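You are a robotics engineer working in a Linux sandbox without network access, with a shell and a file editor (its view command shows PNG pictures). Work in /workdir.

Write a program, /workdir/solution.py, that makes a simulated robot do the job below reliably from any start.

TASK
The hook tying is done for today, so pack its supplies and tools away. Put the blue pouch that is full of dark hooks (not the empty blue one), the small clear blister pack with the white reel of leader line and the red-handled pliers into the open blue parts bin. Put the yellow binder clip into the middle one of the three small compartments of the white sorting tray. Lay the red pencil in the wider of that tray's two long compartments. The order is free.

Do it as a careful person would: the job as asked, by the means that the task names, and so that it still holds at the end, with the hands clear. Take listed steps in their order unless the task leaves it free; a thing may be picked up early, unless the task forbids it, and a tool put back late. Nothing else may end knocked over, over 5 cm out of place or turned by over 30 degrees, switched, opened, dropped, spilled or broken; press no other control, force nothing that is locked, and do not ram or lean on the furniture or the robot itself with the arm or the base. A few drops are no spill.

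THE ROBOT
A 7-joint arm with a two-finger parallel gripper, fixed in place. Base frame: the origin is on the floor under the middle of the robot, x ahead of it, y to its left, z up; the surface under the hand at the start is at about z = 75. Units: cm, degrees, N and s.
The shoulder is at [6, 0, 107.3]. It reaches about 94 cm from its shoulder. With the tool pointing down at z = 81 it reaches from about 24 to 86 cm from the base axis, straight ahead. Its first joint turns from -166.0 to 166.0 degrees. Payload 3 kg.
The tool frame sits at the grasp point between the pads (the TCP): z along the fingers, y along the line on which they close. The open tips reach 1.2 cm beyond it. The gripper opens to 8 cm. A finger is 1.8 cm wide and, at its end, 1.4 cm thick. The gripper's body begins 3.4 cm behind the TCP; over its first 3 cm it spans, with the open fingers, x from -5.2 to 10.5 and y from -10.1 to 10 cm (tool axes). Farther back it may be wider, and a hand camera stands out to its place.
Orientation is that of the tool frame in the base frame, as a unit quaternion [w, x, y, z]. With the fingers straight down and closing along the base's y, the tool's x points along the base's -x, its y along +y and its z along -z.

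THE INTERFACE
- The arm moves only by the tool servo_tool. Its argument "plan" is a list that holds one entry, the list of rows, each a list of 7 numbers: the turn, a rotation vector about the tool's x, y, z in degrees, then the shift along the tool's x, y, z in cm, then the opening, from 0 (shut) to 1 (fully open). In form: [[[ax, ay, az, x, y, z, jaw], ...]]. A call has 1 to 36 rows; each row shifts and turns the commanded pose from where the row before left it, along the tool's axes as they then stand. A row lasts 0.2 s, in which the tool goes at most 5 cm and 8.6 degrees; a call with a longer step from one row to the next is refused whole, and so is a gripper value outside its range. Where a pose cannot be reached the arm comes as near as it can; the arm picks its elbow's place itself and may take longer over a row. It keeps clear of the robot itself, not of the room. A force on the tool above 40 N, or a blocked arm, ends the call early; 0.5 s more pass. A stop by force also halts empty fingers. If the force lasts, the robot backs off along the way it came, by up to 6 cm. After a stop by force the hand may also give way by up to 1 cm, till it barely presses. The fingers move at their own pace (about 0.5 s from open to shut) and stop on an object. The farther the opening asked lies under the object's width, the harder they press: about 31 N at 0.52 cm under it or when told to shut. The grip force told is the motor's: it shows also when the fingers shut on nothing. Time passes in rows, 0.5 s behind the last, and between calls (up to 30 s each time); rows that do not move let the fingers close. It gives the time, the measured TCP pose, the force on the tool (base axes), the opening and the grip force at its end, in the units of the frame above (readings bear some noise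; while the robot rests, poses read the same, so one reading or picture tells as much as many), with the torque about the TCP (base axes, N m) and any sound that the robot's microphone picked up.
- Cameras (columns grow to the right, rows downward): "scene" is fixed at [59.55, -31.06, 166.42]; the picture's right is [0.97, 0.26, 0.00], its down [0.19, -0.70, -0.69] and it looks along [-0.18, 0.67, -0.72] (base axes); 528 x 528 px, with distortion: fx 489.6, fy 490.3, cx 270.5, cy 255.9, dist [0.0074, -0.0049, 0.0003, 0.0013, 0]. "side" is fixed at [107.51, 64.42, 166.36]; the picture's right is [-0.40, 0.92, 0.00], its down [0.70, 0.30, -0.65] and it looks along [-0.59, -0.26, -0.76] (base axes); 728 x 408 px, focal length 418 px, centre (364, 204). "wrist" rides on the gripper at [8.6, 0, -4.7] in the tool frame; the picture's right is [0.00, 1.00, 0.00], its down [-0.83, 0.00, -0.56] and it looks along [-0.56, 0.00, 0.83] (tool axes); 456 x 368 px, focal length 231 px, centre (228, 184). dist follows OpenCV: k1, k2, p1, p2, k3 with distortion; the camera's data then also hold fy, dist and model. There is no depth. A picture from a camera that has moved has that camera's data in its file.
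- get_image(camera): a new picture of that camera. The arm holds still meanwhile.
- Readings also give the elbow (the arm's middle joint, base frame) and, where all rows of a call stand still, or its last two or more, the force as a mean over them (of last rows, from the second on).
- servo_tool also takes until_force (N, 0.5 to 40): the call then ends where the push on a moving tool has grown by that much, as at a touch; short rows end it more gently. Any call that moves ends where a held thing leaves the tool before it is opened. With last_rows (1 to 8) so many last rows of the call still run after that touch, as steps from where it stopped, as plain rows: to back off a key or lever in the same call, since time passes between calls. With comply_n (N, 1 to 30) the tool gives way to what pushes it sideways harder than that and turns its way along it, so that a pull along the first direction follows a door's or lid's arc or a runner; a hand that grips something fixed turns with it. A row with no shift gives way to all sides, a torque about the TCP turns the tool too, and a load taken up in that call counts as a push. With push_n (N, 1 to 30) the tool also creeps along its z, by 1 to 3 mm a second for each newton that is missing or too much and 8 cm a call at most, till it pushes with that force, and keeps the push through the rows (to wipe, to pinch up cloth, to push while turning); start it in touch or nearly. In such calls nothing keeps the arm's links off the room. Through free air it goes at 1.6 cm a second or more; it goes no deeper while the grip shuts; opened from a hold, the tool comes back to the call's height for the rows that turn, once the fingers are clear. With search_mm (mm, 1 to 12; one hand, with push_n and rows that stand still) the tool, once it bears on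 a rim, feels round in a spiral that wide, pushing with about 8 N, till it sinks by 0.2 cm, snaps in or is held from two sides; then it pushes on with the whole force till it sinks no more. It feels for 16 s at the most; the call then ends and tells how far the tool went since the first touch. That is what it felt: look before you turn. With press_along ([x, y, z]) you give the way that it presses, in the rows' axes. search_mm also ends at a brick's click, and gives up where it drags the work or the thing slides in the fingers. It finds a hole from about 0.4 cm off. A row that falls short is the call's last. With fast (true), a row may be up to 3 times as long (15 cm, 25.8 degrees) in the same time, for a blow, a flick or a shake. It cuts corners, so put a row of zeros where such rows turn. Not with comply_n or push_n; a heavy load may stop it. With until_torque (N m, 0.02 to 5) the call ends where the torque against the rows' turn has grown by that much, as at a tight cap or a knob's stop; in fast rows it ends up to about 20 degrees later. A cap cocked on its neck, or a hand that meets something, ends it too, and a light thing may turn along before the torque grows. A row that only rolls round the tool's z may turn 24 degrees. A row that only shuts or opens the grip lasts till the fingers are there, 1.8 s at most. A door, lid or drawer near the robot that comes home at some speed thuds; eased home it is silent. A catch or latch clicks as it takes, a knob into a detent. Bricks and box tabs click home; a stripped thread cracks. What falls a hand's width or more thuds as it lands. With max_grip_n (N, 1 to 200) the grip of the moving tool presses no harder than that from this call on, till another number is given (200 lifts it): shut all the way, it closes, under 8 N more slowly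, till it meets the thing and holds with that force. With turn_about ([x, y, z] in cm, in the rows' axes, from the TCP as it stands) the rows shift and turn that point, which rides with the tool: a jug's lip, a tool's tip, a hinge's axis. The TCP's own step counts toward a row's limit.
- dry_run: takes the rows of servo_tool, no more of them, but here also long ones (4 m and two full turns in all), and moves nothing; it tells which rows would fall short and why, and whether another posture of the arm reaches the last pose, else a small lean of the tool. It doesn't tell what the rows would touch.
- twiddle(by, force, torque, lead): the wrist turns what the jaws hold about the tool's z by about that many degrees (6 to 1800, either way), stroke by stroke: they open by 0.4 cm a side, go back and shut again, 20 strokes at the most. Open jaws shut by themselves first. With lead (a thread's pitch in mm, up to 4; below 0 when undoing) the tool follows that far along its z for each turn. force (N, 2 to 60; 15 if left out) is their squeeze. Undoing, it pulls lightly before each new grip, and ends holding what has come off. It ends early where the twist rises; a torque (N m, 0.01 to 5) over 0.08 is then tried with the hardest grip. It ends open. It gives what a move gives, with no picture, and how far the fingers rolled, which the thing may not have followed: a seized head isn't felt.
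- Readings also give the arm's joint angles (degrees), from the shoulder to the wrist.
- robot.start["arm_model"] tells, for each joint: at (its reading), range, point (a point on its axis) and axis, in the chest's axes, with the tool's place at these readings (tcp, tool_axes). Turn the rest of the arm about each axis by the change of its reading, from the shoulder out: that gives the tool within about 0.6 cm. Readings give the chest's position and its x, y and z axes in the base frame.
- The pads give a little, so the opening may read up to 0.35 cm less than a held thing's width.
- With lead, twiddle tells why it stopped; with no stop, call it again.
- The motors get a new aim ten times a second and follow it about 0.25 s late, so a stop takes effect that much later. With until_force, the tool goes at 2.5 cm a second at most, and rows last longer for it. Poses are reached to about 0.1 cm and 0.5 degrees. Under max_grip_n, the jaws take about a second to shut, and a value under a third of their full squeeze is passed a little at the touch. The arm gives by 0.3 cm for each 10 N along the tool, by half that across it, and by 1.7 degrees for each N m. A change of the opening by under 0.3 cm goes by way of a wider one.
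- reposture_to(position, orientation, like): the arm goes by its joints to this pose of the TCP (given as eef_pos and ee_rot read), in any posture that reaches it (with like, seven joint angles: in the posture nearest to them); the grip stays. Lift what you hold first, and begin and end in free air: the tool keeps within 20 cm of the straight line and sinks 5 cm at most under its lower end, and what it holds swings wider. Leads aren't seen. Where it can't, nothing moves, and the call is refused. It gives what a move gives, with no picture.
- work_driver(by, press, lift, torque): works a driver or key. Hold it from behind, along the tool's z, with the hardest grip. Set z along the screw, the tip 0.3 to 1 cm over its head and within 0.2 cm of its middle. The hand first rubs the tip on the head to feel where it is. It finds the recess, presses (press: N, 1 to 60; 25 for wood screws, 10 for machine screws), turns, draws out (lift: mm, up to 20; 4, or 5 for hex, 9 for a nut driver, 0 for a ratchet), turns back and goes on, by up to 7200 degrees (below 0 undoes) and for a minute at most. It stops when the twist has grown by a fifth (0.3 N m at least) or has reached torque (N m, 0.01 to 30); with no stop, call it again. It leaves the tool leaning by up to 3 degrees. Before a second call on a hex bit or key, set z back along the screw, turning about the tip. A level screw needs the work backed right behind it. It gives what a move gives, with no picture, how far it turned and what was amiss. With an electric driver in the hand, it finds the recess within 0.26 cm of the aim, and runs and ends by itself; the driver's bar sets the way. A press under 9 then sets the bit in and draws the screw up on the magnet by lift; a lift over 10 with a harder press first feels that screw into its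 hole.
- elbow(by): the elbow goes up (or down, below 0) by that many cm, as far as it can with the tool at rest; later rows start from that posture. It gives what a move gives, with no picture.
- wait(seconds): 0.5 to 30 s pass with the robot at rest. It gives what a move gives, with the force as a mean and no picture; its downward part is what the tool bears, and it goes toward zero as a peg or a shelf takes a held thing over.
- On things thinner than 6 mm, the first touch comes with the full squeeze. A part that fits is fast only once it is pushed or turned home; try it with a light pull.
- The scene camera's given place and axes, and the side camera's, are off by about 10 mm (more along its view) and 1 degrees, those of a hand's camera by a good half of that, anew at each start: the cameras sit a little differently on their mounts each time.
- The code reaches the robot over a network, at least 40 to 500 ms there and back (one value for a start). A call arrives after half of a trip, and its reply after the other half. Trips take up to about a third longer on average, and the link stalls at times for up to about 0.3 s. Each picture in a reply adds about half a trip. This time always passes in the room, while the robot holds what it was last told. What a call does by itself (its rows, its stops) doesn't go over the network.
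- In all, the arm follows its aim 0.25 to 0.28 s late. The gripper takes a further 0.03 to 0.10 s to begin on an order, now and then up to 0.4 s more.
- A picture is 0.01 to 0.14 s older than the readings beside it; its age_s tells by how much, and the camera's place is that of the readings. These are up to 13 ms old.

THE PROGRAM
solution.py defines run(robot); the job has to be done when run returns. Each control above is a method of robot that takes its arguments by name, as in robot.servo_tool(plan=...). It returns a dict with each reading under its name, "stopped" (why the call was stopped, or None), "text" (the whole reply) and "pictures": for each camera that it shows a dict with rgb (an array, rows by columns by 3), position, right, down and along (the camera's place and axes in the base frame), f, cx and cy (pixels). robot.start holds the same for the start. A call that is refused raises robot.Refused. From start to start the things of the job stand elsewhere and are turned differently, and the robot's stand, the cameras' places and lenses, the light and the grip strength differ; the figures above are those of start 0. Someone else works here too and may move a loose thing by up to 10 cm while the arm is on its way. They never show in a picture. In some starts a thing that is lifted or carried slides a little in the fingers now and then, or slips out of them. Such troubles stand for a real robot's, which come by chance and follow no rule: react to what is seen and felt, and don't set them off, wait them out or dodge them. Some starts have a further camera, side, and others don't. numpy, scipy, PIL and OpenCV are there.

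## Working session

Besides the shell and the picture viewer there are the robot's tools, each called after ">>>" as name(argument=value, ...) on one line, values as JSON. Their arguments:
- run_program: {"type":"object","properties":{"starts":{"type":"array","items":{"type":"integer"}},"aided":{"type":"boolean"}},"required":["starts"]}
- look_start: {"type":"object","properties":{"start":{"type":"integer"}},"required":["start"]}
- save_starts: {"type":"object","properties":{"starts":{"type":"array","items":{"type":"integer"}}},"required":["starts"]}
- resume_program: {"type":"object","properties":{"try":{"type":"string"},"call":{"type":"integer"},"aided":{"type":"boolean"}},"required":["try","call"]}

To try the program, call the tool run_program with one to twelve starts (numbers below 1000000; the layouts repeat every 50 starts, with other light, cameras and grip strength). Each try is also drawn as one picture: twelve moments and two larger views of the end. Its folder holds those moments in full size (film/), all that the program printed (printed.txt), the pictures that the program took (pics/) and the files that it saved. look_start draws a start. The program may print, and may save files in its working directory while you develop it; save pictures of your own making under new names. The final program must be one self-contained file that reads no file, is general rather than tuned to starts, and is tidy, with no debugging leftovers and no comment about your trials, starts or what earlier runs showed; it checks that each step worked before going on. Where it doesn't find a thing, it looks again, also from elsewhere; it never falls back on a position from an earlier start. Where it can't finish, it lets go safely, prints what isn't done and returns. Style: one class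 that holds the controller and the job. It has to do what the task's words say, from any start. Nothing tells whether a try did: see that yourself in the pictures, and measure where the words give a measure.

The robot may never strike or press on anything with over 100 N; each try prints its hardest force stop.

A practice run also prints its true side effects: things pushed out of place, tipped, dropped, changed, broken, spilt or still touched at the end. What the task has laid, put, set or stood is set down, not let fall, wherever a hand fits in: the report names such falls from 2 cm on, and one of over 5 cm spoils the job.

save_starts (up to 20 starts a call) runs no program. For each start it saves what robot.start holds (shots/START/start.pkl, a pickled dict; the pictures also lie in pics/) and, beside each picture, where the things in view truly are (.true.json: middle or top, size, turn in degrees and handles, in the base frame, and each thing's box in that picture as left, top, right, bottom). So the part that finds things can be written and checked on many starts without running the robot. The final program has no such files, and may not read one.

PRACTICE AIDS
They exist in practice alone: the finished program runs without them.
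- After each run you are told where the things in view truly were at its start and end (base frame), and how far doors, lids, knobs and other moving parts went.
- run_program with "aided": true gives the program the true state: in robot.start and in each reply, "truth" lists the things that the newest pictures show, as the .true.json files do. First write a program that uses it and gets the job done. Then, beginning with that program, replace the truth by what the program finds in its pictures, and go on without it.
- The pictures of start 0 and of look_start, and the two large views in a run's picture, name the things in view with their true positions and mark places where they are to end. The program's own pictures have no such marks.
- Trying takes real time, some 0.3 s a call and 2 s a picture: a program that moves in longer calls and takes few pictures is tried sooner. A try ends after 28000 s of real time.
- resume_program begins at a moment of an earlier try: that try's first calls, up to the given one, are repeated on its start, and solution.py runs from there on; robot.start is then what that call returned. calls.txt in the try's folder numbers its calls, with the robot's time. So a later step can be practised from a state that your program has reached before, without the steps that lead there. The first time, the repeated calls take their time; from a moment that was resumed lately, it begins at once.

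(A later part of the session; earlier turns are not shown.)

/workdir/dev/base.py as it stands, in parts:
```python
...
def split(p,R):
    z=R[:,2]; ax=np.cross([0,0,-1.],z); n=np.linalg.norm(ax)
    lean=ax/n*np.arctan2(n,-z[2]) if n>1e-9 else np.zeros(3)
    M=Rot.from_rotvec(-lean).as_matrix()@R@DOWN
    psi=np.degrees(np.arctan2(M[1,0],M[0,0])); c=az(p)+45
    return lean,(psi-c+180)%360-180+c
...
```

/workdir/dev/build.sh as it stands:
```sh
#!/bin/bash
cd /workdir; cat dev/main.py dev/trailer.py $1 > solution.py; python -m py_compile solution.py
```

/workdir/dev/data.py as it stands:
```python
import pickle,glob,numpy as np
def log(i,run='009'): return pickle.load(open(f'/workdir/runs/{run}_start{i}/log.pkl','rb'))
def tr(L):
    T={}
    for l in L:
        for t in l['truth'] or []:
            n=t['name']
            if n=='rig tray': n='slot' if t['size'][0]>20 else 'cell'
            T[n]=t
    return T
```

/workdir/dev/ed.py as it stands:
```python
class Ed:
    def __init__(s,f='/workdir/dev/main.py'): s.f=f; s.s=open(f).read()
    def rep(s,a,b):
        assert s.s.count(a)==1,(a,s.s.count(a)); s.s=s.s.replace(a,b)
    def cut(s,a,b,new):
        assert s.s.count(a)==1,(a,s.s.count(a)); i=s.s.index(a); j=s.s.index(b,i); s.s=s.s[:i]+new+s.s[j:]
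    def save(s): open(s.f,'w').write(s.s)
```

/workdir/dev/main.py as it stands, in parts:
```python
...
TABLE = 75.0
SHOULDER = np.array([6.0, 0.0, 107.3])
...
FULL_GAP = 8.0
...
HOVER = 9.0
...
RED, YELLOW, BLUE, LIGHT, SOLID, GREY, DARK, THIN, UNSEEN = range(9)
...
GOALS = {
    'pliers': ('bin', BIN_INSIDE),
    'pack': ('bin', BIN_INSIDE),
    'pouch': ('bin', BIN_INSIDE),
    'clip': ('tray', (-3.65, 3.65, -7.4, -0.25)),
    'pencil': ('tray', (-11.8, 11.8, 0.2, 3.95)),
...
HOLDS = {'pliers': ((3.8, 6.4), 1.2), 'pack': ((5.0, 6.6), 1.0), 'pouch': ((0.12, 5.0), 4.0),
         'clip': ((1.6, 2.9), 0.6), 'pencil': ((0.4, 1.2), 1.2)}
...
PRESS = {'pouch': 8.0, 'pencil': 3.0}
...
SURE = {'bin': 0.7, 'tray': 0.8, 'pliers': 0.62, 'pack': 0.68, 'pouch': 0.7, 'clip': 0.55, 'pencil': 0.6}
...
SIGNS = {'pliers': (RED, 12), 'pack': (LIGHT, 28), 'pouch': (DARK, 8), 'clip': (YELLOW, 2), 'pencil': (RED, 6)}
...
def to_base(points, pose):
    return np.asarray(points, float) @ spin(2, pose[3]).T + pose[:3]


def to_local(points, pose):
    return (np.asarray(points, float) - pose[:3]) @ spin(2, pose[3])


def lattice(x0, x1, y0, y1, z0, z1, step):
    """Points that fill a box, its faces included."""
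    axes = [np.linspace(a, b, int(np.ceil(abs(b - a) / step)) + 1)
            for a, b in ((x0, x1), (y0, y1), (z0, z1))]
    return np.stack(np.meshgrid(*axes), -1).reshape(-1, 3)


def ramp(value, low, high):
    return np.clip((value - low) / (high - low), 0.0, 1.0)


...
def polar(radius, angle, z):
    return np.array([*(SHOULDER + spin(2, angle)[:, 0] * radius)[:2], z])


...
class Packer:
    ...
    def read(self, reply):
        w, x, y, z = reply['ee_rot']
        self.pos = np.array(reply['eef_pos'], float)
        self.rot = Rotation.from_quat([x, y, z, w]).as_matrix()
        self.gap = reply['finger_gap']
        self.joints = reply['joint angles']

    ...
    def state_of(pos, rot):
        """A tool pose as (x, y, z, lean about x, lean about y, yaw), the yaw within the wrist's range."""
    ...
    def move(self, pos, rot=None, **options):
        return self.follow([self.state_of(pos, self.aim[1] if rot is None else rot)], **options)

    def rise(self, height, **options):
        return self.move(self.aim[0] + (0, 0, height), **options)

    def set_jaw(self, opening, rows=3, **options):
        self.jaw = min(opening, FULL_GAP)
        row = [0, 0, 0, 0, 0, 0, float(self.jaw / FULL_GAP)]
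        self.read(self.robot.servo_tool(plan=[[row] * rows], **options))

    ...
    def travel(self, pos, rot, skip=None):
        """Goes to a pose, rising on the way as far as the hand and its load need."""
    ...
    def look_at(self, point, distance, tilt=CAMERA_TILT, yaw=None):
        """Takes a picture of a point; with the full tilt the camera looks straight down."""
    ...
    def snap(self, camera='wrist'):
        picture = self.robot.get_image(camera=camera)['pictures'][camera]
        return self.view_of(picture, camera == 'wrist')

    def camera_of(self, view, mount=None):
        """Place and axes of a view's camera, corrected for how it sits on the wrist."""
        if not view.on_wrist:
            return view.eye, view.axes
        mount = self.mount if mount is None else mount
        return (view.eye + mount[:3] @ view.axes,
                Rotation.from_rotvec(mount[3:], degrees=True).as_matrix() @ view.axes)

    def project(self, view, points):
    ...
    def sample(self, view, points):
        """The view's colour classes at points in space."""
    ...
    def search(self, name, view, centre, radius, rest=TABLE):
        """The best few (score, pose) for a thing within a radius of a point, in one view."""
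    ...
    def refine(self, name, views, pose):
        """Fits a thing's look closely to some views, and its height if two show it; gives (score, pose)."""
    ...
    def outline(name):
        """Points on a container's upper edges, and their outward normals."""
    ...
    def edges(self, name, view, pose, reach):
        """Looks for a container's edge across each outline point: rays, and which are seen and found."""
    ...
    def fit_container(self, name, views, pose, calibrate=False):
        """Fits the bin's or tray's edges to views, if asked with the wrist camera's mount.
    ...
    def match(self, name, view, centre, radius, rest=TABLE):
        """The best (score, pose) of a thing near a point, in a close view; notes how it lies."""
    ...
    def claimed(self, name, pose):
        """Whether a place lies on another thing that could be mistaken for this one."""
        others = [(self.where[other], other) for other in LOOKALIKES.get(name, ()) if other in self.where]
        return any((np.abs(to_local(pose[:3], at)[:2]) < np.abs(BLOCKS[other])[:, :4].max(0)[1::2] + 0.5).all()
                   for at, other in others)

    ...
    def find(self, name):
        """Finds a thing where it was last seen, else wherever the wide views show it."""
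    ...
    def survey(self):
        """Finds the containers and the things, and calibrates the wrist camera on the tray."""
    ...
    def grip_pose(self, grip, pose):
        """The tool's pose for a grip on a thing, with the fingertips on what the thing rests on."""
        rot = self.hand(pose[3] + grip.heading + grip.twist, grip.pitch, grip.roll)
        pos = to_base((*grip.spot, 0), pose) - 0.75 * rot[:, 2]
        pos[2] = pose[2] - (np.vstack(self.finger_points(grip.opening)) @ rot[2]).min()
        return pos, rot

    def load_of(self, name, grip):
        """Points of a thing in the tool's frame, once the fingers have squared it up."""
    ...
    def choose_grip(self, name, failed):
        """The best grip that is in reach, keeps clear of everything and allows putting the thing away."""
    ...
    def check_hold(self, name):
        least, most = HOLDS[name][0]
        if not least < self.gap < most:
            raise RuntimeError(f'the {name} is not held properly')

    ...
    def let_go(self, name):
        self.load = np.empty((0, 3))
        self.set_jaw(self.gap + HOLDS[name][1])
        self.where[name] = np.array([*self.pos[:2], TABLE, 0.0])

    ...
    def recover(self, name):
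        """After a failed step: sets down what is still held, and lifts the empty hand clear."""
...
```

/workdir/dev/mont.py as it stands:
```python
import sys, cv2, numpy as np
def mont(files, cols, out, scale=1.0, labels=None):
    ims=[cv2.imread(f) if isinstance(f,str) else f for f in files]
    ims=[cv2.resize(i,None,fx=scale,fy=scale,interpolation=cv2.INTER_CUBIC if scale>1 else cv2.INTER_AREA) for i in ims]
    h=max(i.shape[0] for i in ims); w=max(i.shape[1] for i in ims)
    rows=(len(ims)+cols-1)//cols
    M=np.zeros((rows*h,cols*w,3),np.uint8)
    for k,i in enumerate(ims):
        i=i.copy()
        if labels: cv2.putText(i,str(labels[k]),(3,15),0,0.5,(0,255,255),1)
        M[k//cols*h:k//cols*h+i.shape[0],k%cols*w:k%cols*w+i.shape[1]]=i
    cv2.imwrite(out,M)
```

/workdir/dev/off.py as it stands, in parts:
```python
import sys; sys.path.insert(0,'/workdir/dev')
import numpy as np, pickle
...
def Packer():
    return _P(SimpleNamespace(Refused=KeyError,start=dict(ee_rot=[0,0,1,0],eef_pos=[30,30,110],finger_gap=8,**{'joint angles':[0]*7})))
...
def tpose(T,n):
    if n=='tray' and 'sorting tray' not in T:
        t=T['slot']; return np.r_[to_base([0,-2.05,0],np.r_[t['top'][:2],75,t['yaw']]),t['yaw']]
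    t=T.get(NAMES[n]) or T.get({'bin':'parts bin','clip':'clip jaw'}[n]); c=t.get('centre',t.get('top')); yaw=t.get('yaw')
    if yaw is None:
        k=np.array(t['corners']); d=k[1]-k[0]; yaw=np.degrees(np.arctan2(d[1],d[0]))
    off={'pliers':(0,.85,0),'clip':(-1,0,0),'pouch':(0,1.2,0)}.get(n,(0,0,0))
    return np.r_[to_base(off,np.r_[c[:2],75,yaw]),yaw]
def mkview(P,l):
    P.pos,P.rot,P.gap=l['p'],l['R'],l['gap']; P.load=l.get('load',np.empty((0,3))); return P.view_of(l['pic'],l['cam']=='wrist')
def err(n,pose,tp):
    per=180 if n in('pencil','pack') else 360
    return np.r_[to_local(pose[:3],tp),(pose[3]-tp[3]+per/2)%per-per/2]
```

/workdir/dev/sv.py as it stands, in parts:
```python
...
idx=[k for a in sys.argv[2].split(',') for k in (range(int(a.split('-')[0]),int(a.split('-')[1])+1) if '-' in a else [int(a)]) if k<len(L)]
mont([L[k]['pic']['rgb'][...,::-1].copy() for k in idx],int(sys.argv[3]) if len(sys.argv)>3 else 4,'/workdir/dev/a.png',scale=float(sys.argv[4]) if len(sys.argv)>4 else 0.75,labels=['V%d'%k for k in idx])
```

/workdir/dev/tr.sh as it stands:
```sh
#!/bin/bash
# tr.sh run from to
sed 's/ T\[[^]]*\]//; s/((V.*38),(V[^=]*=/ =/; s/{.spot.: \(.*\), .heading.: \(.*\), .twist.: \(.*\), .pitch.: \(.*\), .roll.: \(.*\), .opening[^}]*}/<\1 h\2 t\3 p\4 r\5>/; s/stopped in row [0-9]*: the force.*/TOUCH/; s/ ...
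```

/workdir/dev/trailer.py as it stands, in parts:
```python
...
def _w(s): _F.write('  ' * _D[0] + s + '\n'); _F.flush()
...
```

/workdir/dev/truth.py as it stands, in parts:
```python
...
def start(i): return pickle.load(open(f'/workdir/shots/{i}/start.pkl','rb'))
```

```bash
cd /workdir && export OMP_NUM_THREADS=1 OPENBLAS_NUM_THREADS=1; python - <<'EOF'
import json
for t in json.load(open('shots/0/pics/'+[f for f in __import__('os').listdir('shots/0/pics') if 'scene' in f and 'true' in f][0])) if True else []:
    if isinstance(t,dict) and any(k in t['name'] for k in ('pack','clip','pouch','pencil','pliers')): print(t)
EOF
W=130 dev/tr.sh 013_start10 112 135 | grep -v "^ *#"; W=130 dev/tr.sh 013_start10 139 165 | grep -v "^ *#"; grep -n -A22 "> deliver(pencil" runs/013_start10/trace.txt | grep -v "^[0-9]*. *#" | cut -c1-150;  grep -n -B12 -A1 "landed" runs/013_start8/trace.txt | sed 's/ T\[[^]]*\]//'| cut -c1-150; grep -n -B12 -A9 "pack has moved" runs/013_start8/trace.txt | grep -v "^[0-9]*. *#" | cut -c1-150
```

```text
> recover(pack)
> find(bin)
 match(bin,V30,[ 68.83 13.53 75. 298.43],14) = (1.00,[ 68.81 13.53 75. 298.45])
find = [ 68.81 13.53 75. 298.45]
> find(pack)
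 match(pack,V31,[43.07 34.52 75. 0. ],14) = (0.00,[50.07 37.27 75. 91. ])
 match(pack,V32,[43.07 34.52 75. 0. ],14) = (0.89,[34.17 42.91 75. 75.49])
 match(pack,V33,[34.17 42.91 75. 75.49],14) = (0.94,[34.13 43.02 75. 75.39])
find = [34.13 43.02 75. 75.39]
> choose_grip(pack,(((0,0),90,0)))
 choose_place(pack,<(0, 0) h270 t0 p0 r0>) = ([67.23 11.2 80.8 ],R)
choose_grip = <(0, 0) h270 t0 p0 r0>
> pick(pack,<(0, 0) h270 t0 p0 r0>)
> recover(pack)
> find(bin)
 match(bin,V36,[ 68.81 13.53 75. 298.45],14) = (1.00,[ 68.75 13.62 75. 298.57])
find = [ 68.75 13.62 75. 298.57]
> find(pack)
 match(pack,V37,[33.91 43.28 75. 0. ],14) = (0.96,[33.97 43.29 75. 75.54])
find = [33.97 43.29 75. 75.54]
> choose_grip(pack,(((0,0),90,0),((0,0),270,0)))
 choose_place(pack,<(0, 0) h90 t15 p0 r0>) = ([67.18 11.28 80.8 ],R)
choose_grip = <(0, 0) h90 t15 p0 r0>
> pick(pack,<(0, 0) h90 t15 p0 r0>)
> deliver(pack,<(0, 0) h90 t15 p0 r0>)
 choose_place(pack,<(0, 0) h90 t15 p0 r0>) = ([67.18 11.28 80.8 ],R)
237:> deliver(pencil,{'spot': (-6.2, 0), 'heading': 180, 'twist': 0, 'pitch': 0, 'roll': 0, 'opening': 2.6})
238-  choose_place(pencil,{'spot': (-6.2, 0), 'heading': 180, 'twist': 0, 'pitch': 0, 'roll': 0, 'opening': 2.6}) = ([-1.08 73.57 79.88],R)
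243-> lies_in_place(pencil)
245-  match(tray,V56,[  4.81  71.4   75.   140.5 ],12) = (1.00,[  4.76  71.35  75.   140.48])
247-  match(tray,V57,[  4.76  71.35  75.   140.48],12) = (1.00,[  4.77  71.31  75.   140.42])
248-lies_in_place = False
249-> find(tray)
251-  match(tray,V58,[  4.77  71.31  75.   140.42],14) = (1.00,[  4.79  71.3   75.   140.5 ])
252-find = [  4.79  71.3   75.   140.5 ]
253-> find(pencil)
255-  match(pencil,V59,[-1.17 73.43 75.    0.  ],14) = (0.22,[-11.03  64.36  75.   134.98])
257-  match(pencil,V60,[-1.17 73.43 75.    0.  ],14) = (0.24,[  3.67  69.88  75.   140.68])
259-  match(pencil,V61,[67.25 52.43 75.   32.  ],14) = (0.00,[ 59.5   60.43  75.   128.  ])
142-lies_in_place = True
143-> find(pouch)
144-  #104 t246 p[49.23, 56.67, 95.2] g7.99 F[0.6, 0.6, 1.1] q[50, 53, 18, 56, -40, 95, -46]  
145-  match(pouch,V38,[ 51.2   52.47  75.   214.45],14) = (0.75,[ 51.2   52.5   75.   214.48])
146-find = [ 51.2   52.5   75.   214.48]
147-> choose_grip(pouch,())
148-  choose_place(pouch,{'spot': (0, -0.5), 'heading': 225, 'twist': 0, 'pitch': 0, 'roll': 0, 'opening': 8.0}) = ([54.35  4.05 82.8 ],R)
149-choose_grip = {'spot': (0, -0.5), 'heading': 225, 'twist': 0, 'pitch': 0, 'roll': 0, 'opening': 8.0}
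150-> pick(pouch,{'spot': (0, -0.5), 'heading': 225, 'twist': 0, 'pitch': 0, 'roll': 0, 'opening': 8.0})
151-  #106 t250 p[51.0, 52.88, 85.11] g7.99 F[0.5, 0.1, 0.3] q[30, 43, 23, 91, -21, 49, -17]  
152-  #108 t253 p[51.04, 52.98, 79.01] g7.99 F[-0.6, 0.9, -0.2] q[31, 50, 21, 89, -23, 44, -16]  
153-  #110 t255 p[51.06, 52.97, 77.59] g7.99 F[-0.3, 0.4, 1.7] q[32, 51, 20, 89, -23, 43, -16] stopped in row 4: the force on the tool changed by as m
154:! pick RuntimeError('a finger landed on something beside the pouch')
155-> recover(pouch)
97-> find(pack)
99-  match(pack,V27,[47.62 22.85 75.    0.  ],14) = (0.88,[ 44.72  31.43  75.   111.62])
101-  match(pack,V28,[ 44.72  31.43  75.   111.62],14) = (0.91,[ 44.81  31.62  75.   112.98])
102-find = [ 44.81  31.62  75.   112.98]
103-> choose_grip(pack,(((0,0),90,0)))
104-  choose_place(pack,{'spot': (0, 0), 'heading': 270, 'twist': 0, 'pitch': 0, 'roll': 0, 'opening': 8.0}) = ([54.62  2.79 80.8 ],R)
105-choose_grip = {'spot': (0, 0), 'heading': 270, 'twist': 0, 'pitch': 0, 'roll': 0, 'opening': 8.0}
106-> pick(pack,{'spot': (0, 0), 'heading': 270, 'twist': 0, 'pitch': 0, 'roll': 0, 'opening': 8.0})
109:! pick RuntimeError('the pack has moved')
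110-> recover(pack)
112-> find(bin)
114-  match(bin,V31,[ 56.67   4.72  75.   285.8 ],14) = (0.95,[ 56.68   4.73  75.   286.04])
115-find = [ 56.68   4.73  75.   286.04]
116-> find(pack)
118-  match(pack,V32,[ 44.77  31.59  75.03 112.87],14) = (0.94,[ 38.93  36.41  75.   109.87])
```

```bash
cd /workdir && export OMP_NUM_THREADS=1 OPENBLAS_NUM_THREADS=1; cat > dev/sv2.py <<'EOF'
import sys,glob,pickle,cv2,numpy as np; sys.path.insert(0,'/workdir/dev')
from mont import mont
# sv2.py cols scale run:idx,idx run:idx ...
ims=[];labs=[]
for a in sys.argv[3:]:
    r,ii=a.split(':'); L=pickle.load(open('/workdir/runs/'+r+'/log.pkl','rb'))
    for k in [k for a in ii.split(',') for k in (range(int(a.split('-')[0]),int(a.split('-')[1])+1) if '-' in a else [int(a)]) if k<len(L)]:
        ims.append(cv2.resize(L[k]['pic']['rgb'][...,::-1].copy(),(456,368))); labs.append(r.replace('start','')+' V%d'%k)
mont(ims,int(sys.argv[1]),'/workdir/dev/a.png',scale=float(sys.argv[2]),labels=labs)
EOF
python dev/sv2.py 4 0.9 013_start10:28,29,31,33,35,55,56,57 013_start8:38,39,40,41; python - <<'EOF'
import sys; sys.path.insert(0,'dev')
from data import *
T=tr(log(0))
for k in ('leader line pack','binder clip','pencil','hook pouch','pliers','foam board'): print({a:b for a,b in T[k].items() if a in('name','size','centre')})
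EOF
```

```text
{'name': 'leader line pack', 'centre': [33.5, 56.2, 76.0], 'size': [6.2, 8.8, 1.9]}
{'name': 'binder clip', 'centre': [48.9, 44.8, 75.4], 'size': [4.3, 2.5, 1.9]}
{'name': 'pencil', 'centre': [81.4, 34.5, 75.4], 'size': [17.2, 0.8, 0.8]}
{'name': 'hook pouch', 'centre': [57.5, 60.3, 76.0]}
{'name': 'pliers', 'centre': [41.5, 37.8, 75.8], 'size': [17.3, 4.0, 1.6]}
{'name': 'foam board', 'centre': [54.6, 61.4, 75.3], 'size': [20.5, 18.2, 0.6]}
```

View /workdir/dev/a.png

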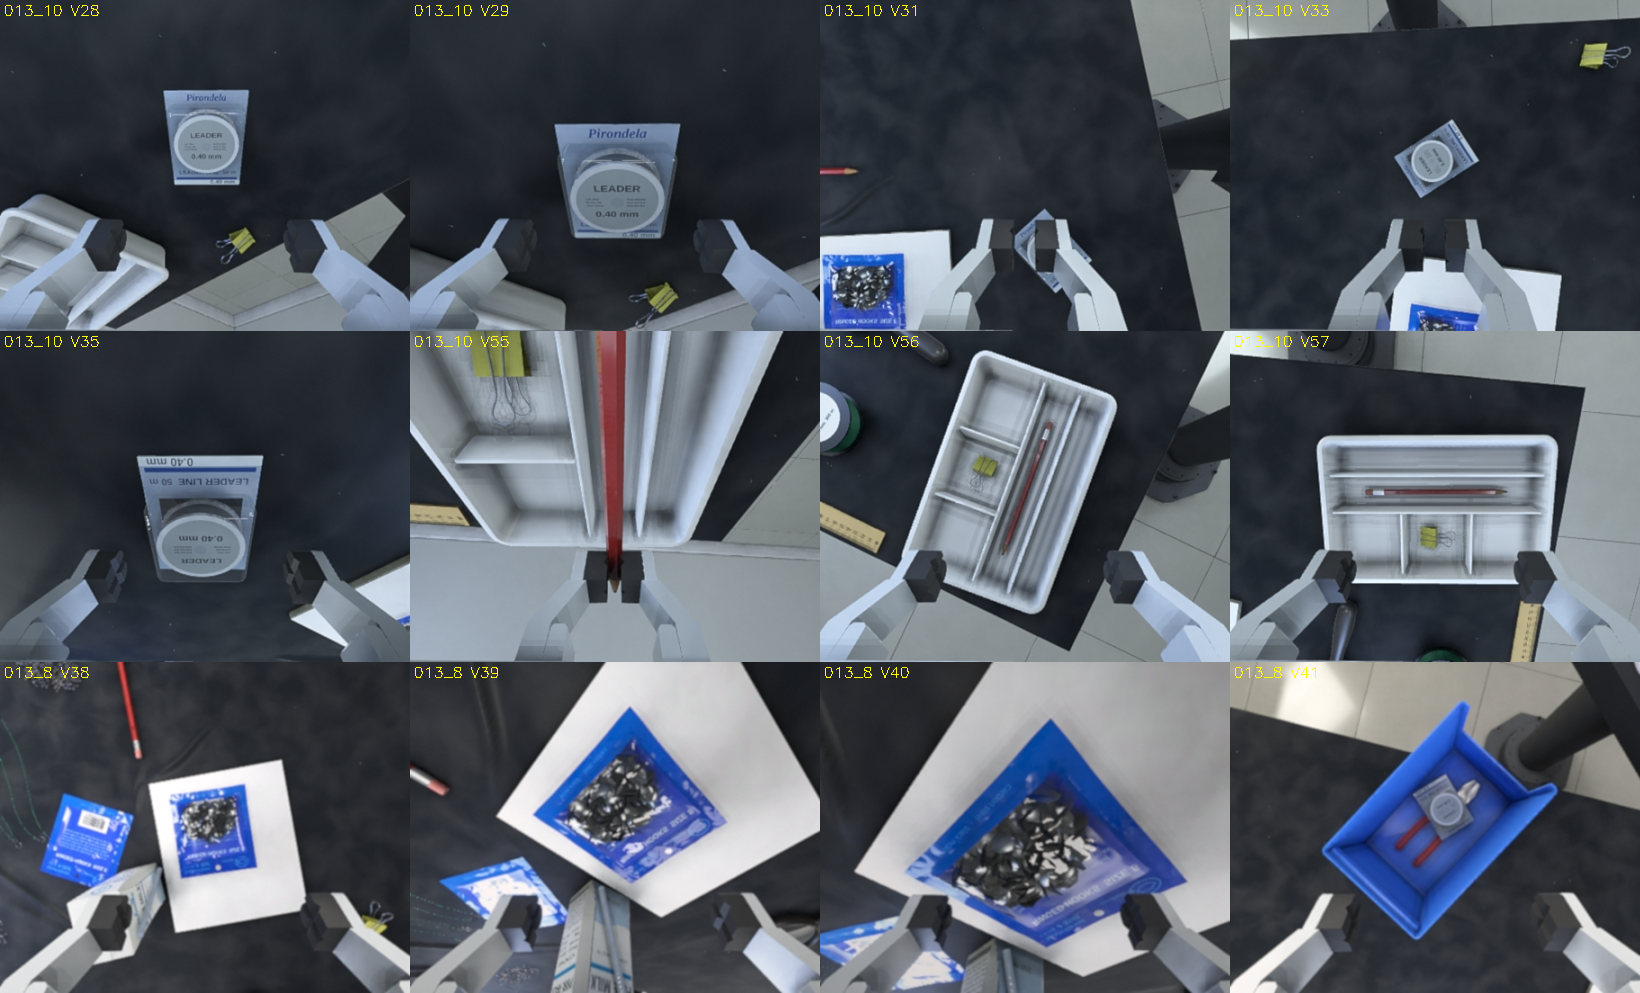

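```bash
cd /workdir && export OMP_NUM_THREADS=1 OPENBLAS_NUM_THREADS=1; cat > dev/e2.py <<'EOF'
import sys; sys.path.insert(0,'/workdir/dev')
from ed import Ed
e=Ed()
e.cut('''    def fit_container(self''','''    def divider_contrast''','''    def fit_container(self, name, views, pose, calibrate=False):
        """Fits the bin's or tray's edges to views, if asked with the wrist camera's mount; till that
        is known, the height may give a little. Gives (share of the edges in sight that fit, pose)."""
        points, normals = self.outline(name)
        pose = np.array([pose[0], pose[1], TABLE, pose[3]])
        stiffness = (0.01, 0.01, 10.0 if calibrate or self.mount.any() else 0.05, 0.01)
        for reach in (2.0, 1.2, 0.7, 0.4):
            sightings = [self.edges(name, view, pose, reach) for view in views]
            before = np.array([pose[0], pose[1], TABLE, pose[3]])

            def offsets(x):
                out = []
                for view, (rays, _, found) in zip(views, sightings):
                    eye, axes = self.camera_of(view, x[4:] if calibrate else self.mount)
                    rays = rays[found] @ axes
                    spots = eye + rays * ((x[2] + points[found, 2] - eye[2]) / rays[:, 2])[:, None]
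                    out.append(((to_local(spots, x[:4]) - points[found]) * normals[found]).sum(1))
                return np.concatenate([*out, stiffness * (x[:4] - before), 0.05 * x[4:]])

            guess = np.r_[pose, self.mount if calibrate else []]
            fit = least_squares(offsets, guess, loss='cauchy', f_scale=reach / 8)
            pose = fit.x[:4]
            if calibrate:
                self.mount = fit.x[4:]
        fitting = np.abs(fit.fun[:-len(guess)]) < 0.3
        facing = np.vstack([normals[found] for _, _, found in sightings])[fitting]
        if np.abs(facing).sum(0)[:2].min() < 5 or abs(pose[2] - TABLE) > 3:
            return 0.0, pose
        return fitting.sum() / sum(seen.sum() for _, seen, _ in sightings), pose

''')
e.save()
EOF
python dev/e2.py; cat > dev/t6.py <<'EOF'
exec(open('/workdir/dev/off.py').read())
import time,re
for s in (1,2,4,5,6,7,8,9,10,11):
    L=log(s,'013'); P=Packer(); tp=tpose(tr(L),'tray'); out=[]
    for k in range(4,10):
        l=L[k]
        if l['cam']!='wrist' or l['mount'].any(): continue
        v=mkview(P,l)
        if np.hypot(*(l['p']-tp[:3])[:2])>15: continue
        sc,p=P.match('tray',v,tp,14); out.append('%.2f %s'%(sc,err('tray',p,tp).round(1)))
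    print(s,*out[:3])
# sign areas
for r,s in [('013',s) for s in (4,6,8,10,11)]+[('012',0),('012',4),('011',3)]:
    L=log(s,r); P=Packer(); T=open(f'/workdir/runs/{r}_start{s}/trace.txt').read().split('\n'); cur=''; out=[]
    for t in T:
        m=re.match(r'> (lies_in_place|find)\((\w+)',t)
        if m: cur=m.group(1)[0]+':'+m.group(2)
        m=re.search(r'match\((bin|tray),V(\d+),.*= \(([\d.]+),\[(.*)\]',t)
        if m and float(m.group(3))>.6 and L[int(m.group(2))]['mount'].any():
            l=L[int(m.group(2))]; P.mount=l['mount']; v=mkview(P,l); home=np.array(m.group(4).split(),float); a=[]
            for n in GOALS:
                if GOALS[n][0]==m.group(1):
                    x0,x1,y0,y1=GOALS[n][1]; a.append(int(round(P.sample(v,to_base(lattice(x0,x1,y0,y1,1.2,1.2,.2),home))[:,SIGNS[n][0]].mean()*(x1-x0)*(y1-y0))))
            out.append(cur+str(a).replace(' ',''))
    print(r,s,*out)
EOF
python dev/t6.py
```

```text
1 1.00 [ 0.5 -0.  -1.6  0.2] 1.00 [-0.2  0.1 -1.7  0.2] 1.00 [ 0.5  0.  -1.6  0.2]
2 1.00 [ 0.4 -0.  -0.5 -0.2] 1.00 [ 0.  -0.1 -0.6 -0.2] 1.00 [ 0.4 -0.1 -0.5 -0.2]
4 1.00 [ 0.4 -1.1  0.1  0.3] 1.00 [0.9 0.3 0.1 0.2] 1.00 [-1.  -0.5  0.   0.2]
5 1.00 [0.2 0.3 1.2 0.2] 1.00 [0.  0.6 1.2 0.3] 1.00 [0.2 0.3 1.2 0.3]
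6 1.00 [ 0.8 -0.5 -0.4  0.7] 1.00 [ 0.5  0.7 -0.1  0.6] 1.00 [-0.5 -0.7 -0.1  0.6]
7 1.00 [ 1.  -0.4  0.5  0. ] 1.00 [0.5 0.7 1.  0.2] 1.00 [ 1.  -0.4  0.5 -0. ]
8 1.00 [0.1 0.7 0.4 0.4] 0.99 [-0.7  0.1  0.1  0.4] 1.00 [ 0.7 -0.   0.1  0.3]
9 1.00 [-0.1  0.2  1.3 -1.1] 1.00 [ 0.5 -0.3  1.3 -1.2] 1.00 [-0.1  0.2  1.4 -1.1]
10 1.00 [-0.8 -0.4 -0.4  0.6] 1.00 [-0.  -0.7 -0.7  0.7] 1.00 [-0.1  0.4 -0.6  0.7]
11 1.00 [-0.1  0.3 -0.1  0.2] 1.00 [ 0.3 -0.1 -0.3  0.2] 1.00 [-0.1  0.2 -0.3  0.2]
013 4 [0,1,0] [0,7,0] l:pliers[20,45,17] f:bin[20,52,15] l:pack[6,125,14] l:pouch[5,101,17] l:clip[5,0] f:tray[5,0] l:pencil[5,5] l:pencil[5,7]
013 6 [0,0,0] l:pliers[17,21,26] l:pack[4,74,16] l:pouch[4,69,35] l:clip[5,0] l:pencil[5,7]
013 8 [0,0,0] f:bin[0,0,0] l:pliers[13,28,29] f:bin[12,29,27] f:bin[13,29,28] l:pack[8,72,29] f:bin[7,71,28] l:pouch[8,35,49] l:clip[5,0] f:tray[4,0] l:pencil[5,7]
013 10 [0,0,0] f:bin[0,1,0] f:bin[0,3,0] l:pliers[16,28,30] f:bin[15,39,22] f:bin[15,39,22] l:pack[4,90,15] l:pouch[3,43,32] l:clip[5,0] l:pencil[5,5] l:pencil[5,5] f:tray[5,7] l:pencil[5,5] l:pencil[5,5] f:tray[5,5] l:pencil[5,7]
013 11 [0,39,0] f:bin[0,23,0] l:pliers[15,68,17] l:pack[5,96,8] l:pouch[4,68,30] l:clip[5,0] l:pencil[4,6]
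012 0 [0,2,0] l:pliers[13,31,34] l:pack[9,73,29] f:bin[8,78,30] l:pouch[2,41,35] l:clip[5,0] f:tray[5,0] l:pencil[5,7]
012 4 [0,1,0] [0,7,0] f:bin[0,45,0] f:bin[0,37,0] f:bin[0,42,0] l:pack[0,91,3] l:pouch[0,45,25] l:clip[5,0] l:pencil[5,5] l:pencil[5,7]
011 3 [0,0,0] f:bin[0,0,0] l:pliers[17,23,21] f:bin[16,23,26] f:bin[15,23,27] l:pack[11,59,26] l:pouch[10,30,43] l:clip[5,0] l:pencil[5,8]
```

```bash
cd /workdir && export OMP_NUM_THREADS=1 OPENBLAS_NUM_THREADS=1; cat > dev/binviews.py <<'EOF'
import re,glob,os
def container_views(runs,which='bin'):
    for d in runs:
        L=pickle.load(open(d+'/log.pkl','rb')); cur=''
        for t in open(d+'/trace.txt'):
            m=re.match(r' *> (lies_in_place|find)\((\w+)',t)
            if m: cur=m.group(1)[0]+':'+m.group(2)
            m=re.search(r'match\((bin|tray),V(\d+),.*= \(([\d.]+),\[(.*)\]',t)
            if m and m.group(1)==which and float(m.group(3))>.6 and L[int(m.group(2))]['mount'].any():
                yield os.path.basename(d).replace('start',''),cur,L[int(m.group(2))],np.array(m.group(4).split(),float)
def rect(P,v,l,home,a,b,z,st=0.1):
    u,w=np.meshgrid(np.arange(-a,a,st),np.arange(-b,b,st))
    px=P.project(v,to_base(np.dstack([u,w,np.full(u.shape,z)]),home)).astype(np.float32)
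    return cv2.remap(l['pic']['rgb'][...,::-1].copy(),px[...,0],px[...,1],cv2.INTER_LINEAR)
EOF
cat > dev/t6.py <<'EOF'
exec(open('/workdir/dev/off.py').read()); exec(open('/workdir/dev/binviews.py').read())
from mont import mont
P=Packer(); ims=[];labs=[]
for r,cur,l,home in container_views(['runs/013_start%d'%s for s in (4,6,8,10,11)]+['runs/012_start0','runs/011_start3']):
    if cur[0]=='l':
        P.mount=l['mount']; v=mkview(P,l); ims.append(rect(P,v,l,home,8,12,2.0,0.09)); labs.append(r)
mont(ims,9,'dev/a.png',scale=1,labels=labs)
EOF
python dev/t6.py
```

```text
(no output)
```

View /workdir/dev/a.png

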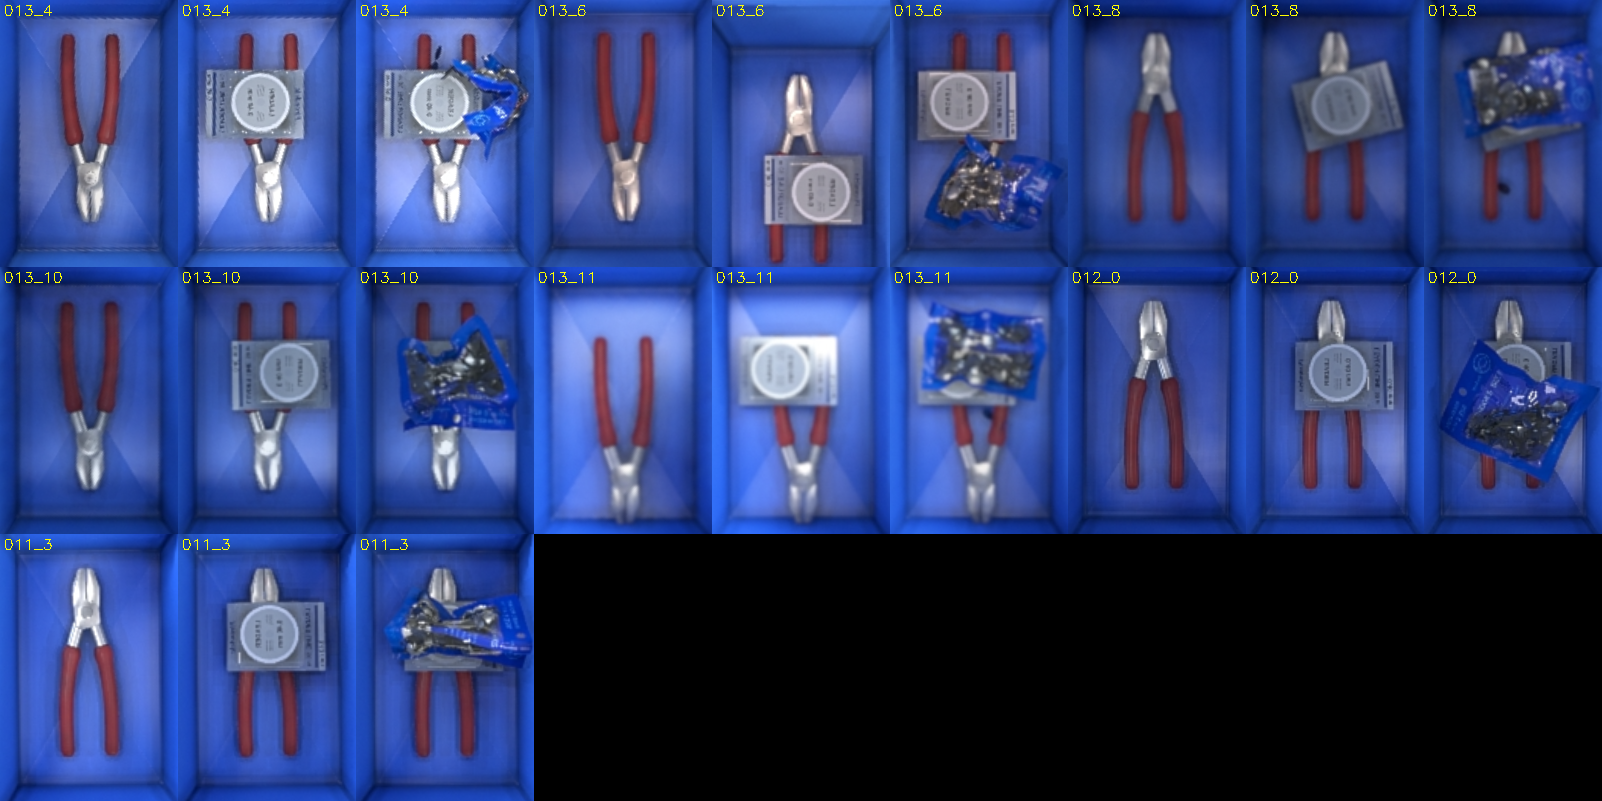

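```bash
cd /workdir && export OMP_NUM_THREADS=1 OPENBLAS_NUM_THREADS=1; cat > dev/t6.py <<'EOF'
exec(open('/workdir/dev/off.py').read()); exec(open('/workdir/dev/binviews.py').read())
P=Packer(); last=None
def opened(m,k): return cv2.morphologyEx(m.astype(np.float32),cv2.MORPH_OPEN,cv2.getStructuringElement(cv2.MORPH_ELLIPSE,(k,k)))
for r,cur,l,home in container_views(['runs/013_start%d'%s for s in (4,6,8,10,11)]+['runs/012_start0','runs/012_start4','runs/011_start3']):
    P.mount=l['mount']; v=mkview(P,l)
    u,w=np.meshgrid(np.arange(-6.8,6.8,.2),np.arange(-11,11,.2))
    M=P.sample(v,to_base(np.dstack([u,w,np.full(u.shape,2.)]),home))
    im=rect(P,v,l,home,6.8,11,2.0,0.2).astype(np.float32); b,g,rr=cv2.split(im)
    ratio=(b-(rr+g)/2)/(b+40)
    neutral=(1-ramp(ratio,.17,.25))*(1-M[...,RED])*M[...,SOLID]
    black=M[...,DARK]*(1-cv2.dilate(M[...,RED],np.ones((5,5))))
    if r!=last: print('\n'+r,end=' '); last=r
    print('%s(%d %d|%d|%d)'%(cur[:5],neutral.sum()*.04,opened(neutral,15).sum()*.04,black.sum()*.04,M[...,THIN].sum()*.04),end=' ')
EOF
python dev/t6.py
```

```text
013_4 f:bin(0 0|0|9) f:bin(0 0|0|12) l:pli(18 0|1|30) f:bin(19 0|1|31) l:pac(64 31|6|50) l:pou(62 32|9|63) 
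013_6 f:bin(0 0|0|8) l:pli(18 0|2|20) l:pac(68 41|9|40) l:pou(63 39|26|52) 
013_8 f:bin(0 0|0|1) f:bin(0 0|0|0) l:pli(20 0|5|9) f:bin(21 0|5|8) f:bin(21 0|5|9) l:pac(59 42|13|15) f:bin(58 41|13|19) l:pou(22 0|32|22) 
013_10 f:bin(0 0|0|4) f:bin(0 0|0|3) f:bin(0 0|0|7) l:pli(16 0|4|15) f:bin(17 0|2|21) f:bin(18 0|2|19) l:pac(50 24|6|37) l:pou(20 0|24|38) 
013_11 f:bin(0 0|0|5) f:bin(0 0|0|3) l:pli(20 0|4|14) l:pac(65 47|2|32) l:pou(40 0|22|43) 
012_0 f:bin(0 0|0|7) l:pli(17 0|9|23) l:pac(37 13|14|39) f:bin(40 14|15|39) l:pou(21 0|30|42) 
012_4 f:bin(0 0|0|10) f:bin(0 0|0|12) f:bin(0 0|0|9) f:bin(0 0|0|9) f:bin(0 0|0|9) l:pac(40 25|2|27) l:pou(20 0|24|43) 
011_3 f:bin(0 0|0|10) f:bin(0 0|0|8) l:pli(18 0|1|30) f:bin(17 0|3|26) f:bin(17 0|3|26) l:pac(39 21|9|37) l:pou(21 0|24|43) 
```

```bash
cd /workdir && export OMP_NUM_THREADS=1 OPENBLAS_NUM_THREADS=1; cat > dev/e3.py <<'EOF'
import sys; sys.path.insert(0,'/workdir/dev')
from ed import Ed
e=Ed()
e.rep("RED, YELLOW, BLUE, LIGHT, SOLID, GREY, DARK, THIN, UNSEEN = range(9)","RED, YELLOW, BLUE, LIGHT, PALE, SOLID, GREY, DARK, THIN, UNSEEN = range(10)")
e.rep("SIGNS = {'pliers': (RED, 12), 'pack': (LIGHT, 28), 'pouch': (DARK, 8), 'clip': (YELLOW, 2), 'pencil': (RED, 6)}",
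      "SIGNS = {'pliers': (RED, 7), 'pack': (PALE, 28), 'pouch': (DARK, 16), 'clip': (YELLOW, 1.5), 'pencil': (RED, 3)}")
e.rep('''        maps[..., BLUE] = ramp((b - (r + g) / 2) / (b + 40), 0.25, 0.42)
''','''        blueness = (b - (r + g) / 2) / (b + 40)
        maps[..., BLUE] = ramp(blueness, 0.25, 0.42)
''')
e.rep('''        maps[..., GREY] =''','''        maps[..., PALE] = maps[..., LIGHT] * (1 - ramp(blueness, 0.17, 0.25))
        maps[..., GREY] =''')
e.rep('''        maps[..., DARK] = 1 - np.maximum(ramp(level, 0.2, 0.45), maps[..., BLUE])
''','''        reddish = cv2.dilate(maps[..., RED], np.ones((7, 7), np.uint8))
        maps[..., DARK] = 1 - np.max([ramp(level, 0.2, 0.45), maps[..., BLUE], reddish], 0)
''')
e.rep('''            if not self.claimed(name, pose) and all(np.hypot(*(pose - p)[:2]) > 8 for p in distinct):
''','''            if (28 < np.hypot(*(pose[:3] - SHOULDER)[:2]) < 98 and not self.claimed(name, pose)
                    and all(np.hypot(*(pose - p)[:2]) > 8 for p in distinct)):
''')
e.cut('''    def set_jaw(self''','''    # ------------------------------------------------------------------ keeping''','''    def set_jaw(self, opening, rows=3, **options):
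        """Opens or shuts the fingers; if they catch on the table, it lifts them a little and goes on."""
        self.jaw = min(opening, FULL_GAP)
        plan = [[[0, 0, 0, 0, 0, 0, float(self.jaw / FULL_GAP)]] * rows]
        for _ in range(3):
            reply = self.robot.servo_tool(plan=plan, **options)
            self.read(reply)
            if not reply['stopped']:
                break
            self.aim = (self.pos, self.rot)
            self.rise(0.08)

''')
e.cut('''# Flat things are gripped''','''# The match above''','''# How far over the table the fingertips shut, and how hard (N).
CLEARANCE = {'pliers': 0.25, 'pack': 0.35, 'pouch': 0.0, 'clip': 0.2, 'pencil': 0.06}
SQUEEZE = {'pouch': 10.0}
''')
e.rep("(2.0 if name in PRESS else 0.5)","(2.0 if name in ('pouch', 'pencil') else 0.5)")
e.cut('''    def pick(self''','''    def check_hold''','''    def confirm(self, name):
        """A picture that shows a thing still lying where it was found."""
        view, pose = self.snap(), self.where[name]
        score, now = self.refine(name, [view], pose)
        if score < 0.6 * SURE[name] or np.hypot(*(now - pose)[:2]) > 2.5 or abs(now[3] - pose[3]) > 15:
            raise RuntimeError(f'the {name} has moved')
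        return view

    def pick(self, name, grip):
        """Comes down on a thing, making sure on the way that it is still there, and lifts it."""
        pos, rot = self.grip_pose(grip, self.where[name])
        self.jaw = grip.opening
        self.travel(pos + (0, 0, HOVER), rot)
        pose = self.refine(name, [self.close_view, self.confirm(name)], self.where[name])[1]
        self.where[name] = pose
        pos, rot = self.grip_pose(grip, np.array([*pose[:2], TABLE, pose[3]]))
        pos[2] += CLEARANCE[name]
        self.taken_from = (pos, rot)
        self.move(pos + (0, 0, 3.3), rot, speed=10.0)
        self.confirm(name)
        touched = self.move(pos + (0, 0, 0.9), touch=3.0) or self.move(pos, speed=1.0, touch=3.0)
        if self.pos[2] > pos[2] + (3.0 if name == 'pouch' else 1.0):
            raise RuntimeError(f'a finger landed on something beside the {name}')
        if name == 'pouch':
            self.set_jaw(self.jaw, 6, push_n=PRESS, press_along=(-rot[2]).tolist())
            self.aim = (np.array([*self.aim[0][:2], self.pos[2] - 0.02 * PRESS]), rot)
        elif touched:
            self.rise(CLEARANCE[name])
        elif self.pos[2] > pos[2] + 0.06:
            self.rise(pos[2] - self.pos[2], touch=3.0)
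        self.set_jaw(0.0, max_grip_n=SQUEEZE.get(name, 200))
        self.check_hold(name)
        self.load = self.load_of(name, grip)
        self.rise(2.0, speed=4.0)
        self.check_hold(name)

''')
e.rep("SQUEEZE = {'pouch': 10.0}\n","SQUEEZE = {'pouch': 10.0}\nPRESS = 4.0\n")
e.rep('''        self.taken_from = self.grip_pose(grip, self.where[name])
        self.pick''','''        self.pick''')
e.cut('''    def recover(self''','''    def pack_away''','''    def recover(self, name):
        """After a failed step: sets down what is still held, and lifts the open hand clear."""
        self.overview = []
        if len(self.load) and self.gap > HOLDS[name][0][0]:
            pos, rot = self.taken_from
            self.rise(3.0, speed=5.0)
            self.travel(pos + (0, 0, 5.0), rot, skip=name)
            self.move(pos + (0, 0, 0.2), speed=2.0, touch=3.0)
        elif len(self.load):
            back = self.where[name][:2] - self.pos[:2]
            self.where[name][:2] = self.pos[:2] + back * 8.0 / max(np.hypot(*back), 8.0)
        if self.jaw == 0:
            self.let_go(name)
        self.rise(6.0, speed=8.0)
        self.jaw = FULL_GAP

''')
e.rep('''        self.where[name] = np.array([*self.pos[:2], TABLE, 0.0])
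''','')
e.rep('''        self.let_go(name)
        self.move(np.array([*pos[:2], hover]), speed=10.0)
''','''        self.let_go(name)
        self.where[name] = np.array([*(pos + rot @ load.mean(0))[:2], TABLE, 0.0])
        self.move(np.array([*pos[:2], hover]), speed=10.0)
''')
e.rep('''        hover = max(rim + 6.0, rim + 2.0 - (self.load @ rot[2]).min())
''','''        load = self.load
        hover = max(rim + 6.0, rim + 2.0 - (load @ rot[2]).min())
''')
e.save()
EOF
python dev/e3.py; cat > dev/x1.py <<'EOF'
def MAIN(P):
    global PRESS
    P.survey()
    k = int(abs(P.robot.start['eef_pos'][0]) * 100) % 3
    SQUEEZE['pouch'], PRESS = [(6.0, 3.0), (10.0, 4.0), (15.0, 4.0)][k]
    _w('squeeze %s' % SQUEEZE); print(SQUEEZE)
    def true(n):
        t = [t for t in _LOG[-1]['truth'] if t['name'] == n]
        return np.array(t[0]['centre']) if t else None
    def drop(name, full, to, h):
        grip = P.choose_grip(name, []); P.pick(name, grip)
        P.travel(np.array([*to[:2], h]), P.aim[1], skip=name); P.snap()
        P.jaw = 8; P.load = np.empty((0, 3)); P.move(P.aim[0] + (3, -3, 0)); P.rise(5)
        v = P.look_at(np.array([*to[:2], TABLE]), 29); t = true(full); _w('dropped %s V%d %s' % (name, v.id, t))
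        P.look_at(np.array([*t[:2], TABLE]), 29, 15, P.state_of(*P.aim)[5] + 80)
        return t
    P.find('pouch'); home = P.where['pouch'].copy()
    free = max((polar(r, a, TABLE) for r in (48, 54, 60) for a in range(10, 70, 4)), key=lambda p: min(np.hypot(*(p - q[:3])[:2]) - 8 * (n in ('bin', 'tray', 'pouch')) for n, q in P.where.items()))
    t = drop('pouch', 'hook pouch', free, 88)
    _w('board V%d' % P.look_at(home, 26).id)
    P.where['pouch'] = np.array([*t[:2], TABLE, 0])
    for i in range(2):
        try:
            P.find('clip'); drop('clip', 'binder clip', P.where['clip'], 83 + 3 * i)
        except RuntimeError as e: print(e); break
    try:
        P.find('pack'); drop('pack', 'leader line pack', P.where['pack'], 92)
    except RuntimeError as e: print(e)
EOF
dev/build.sh dev/x1.py
```

```text
(no output)
```

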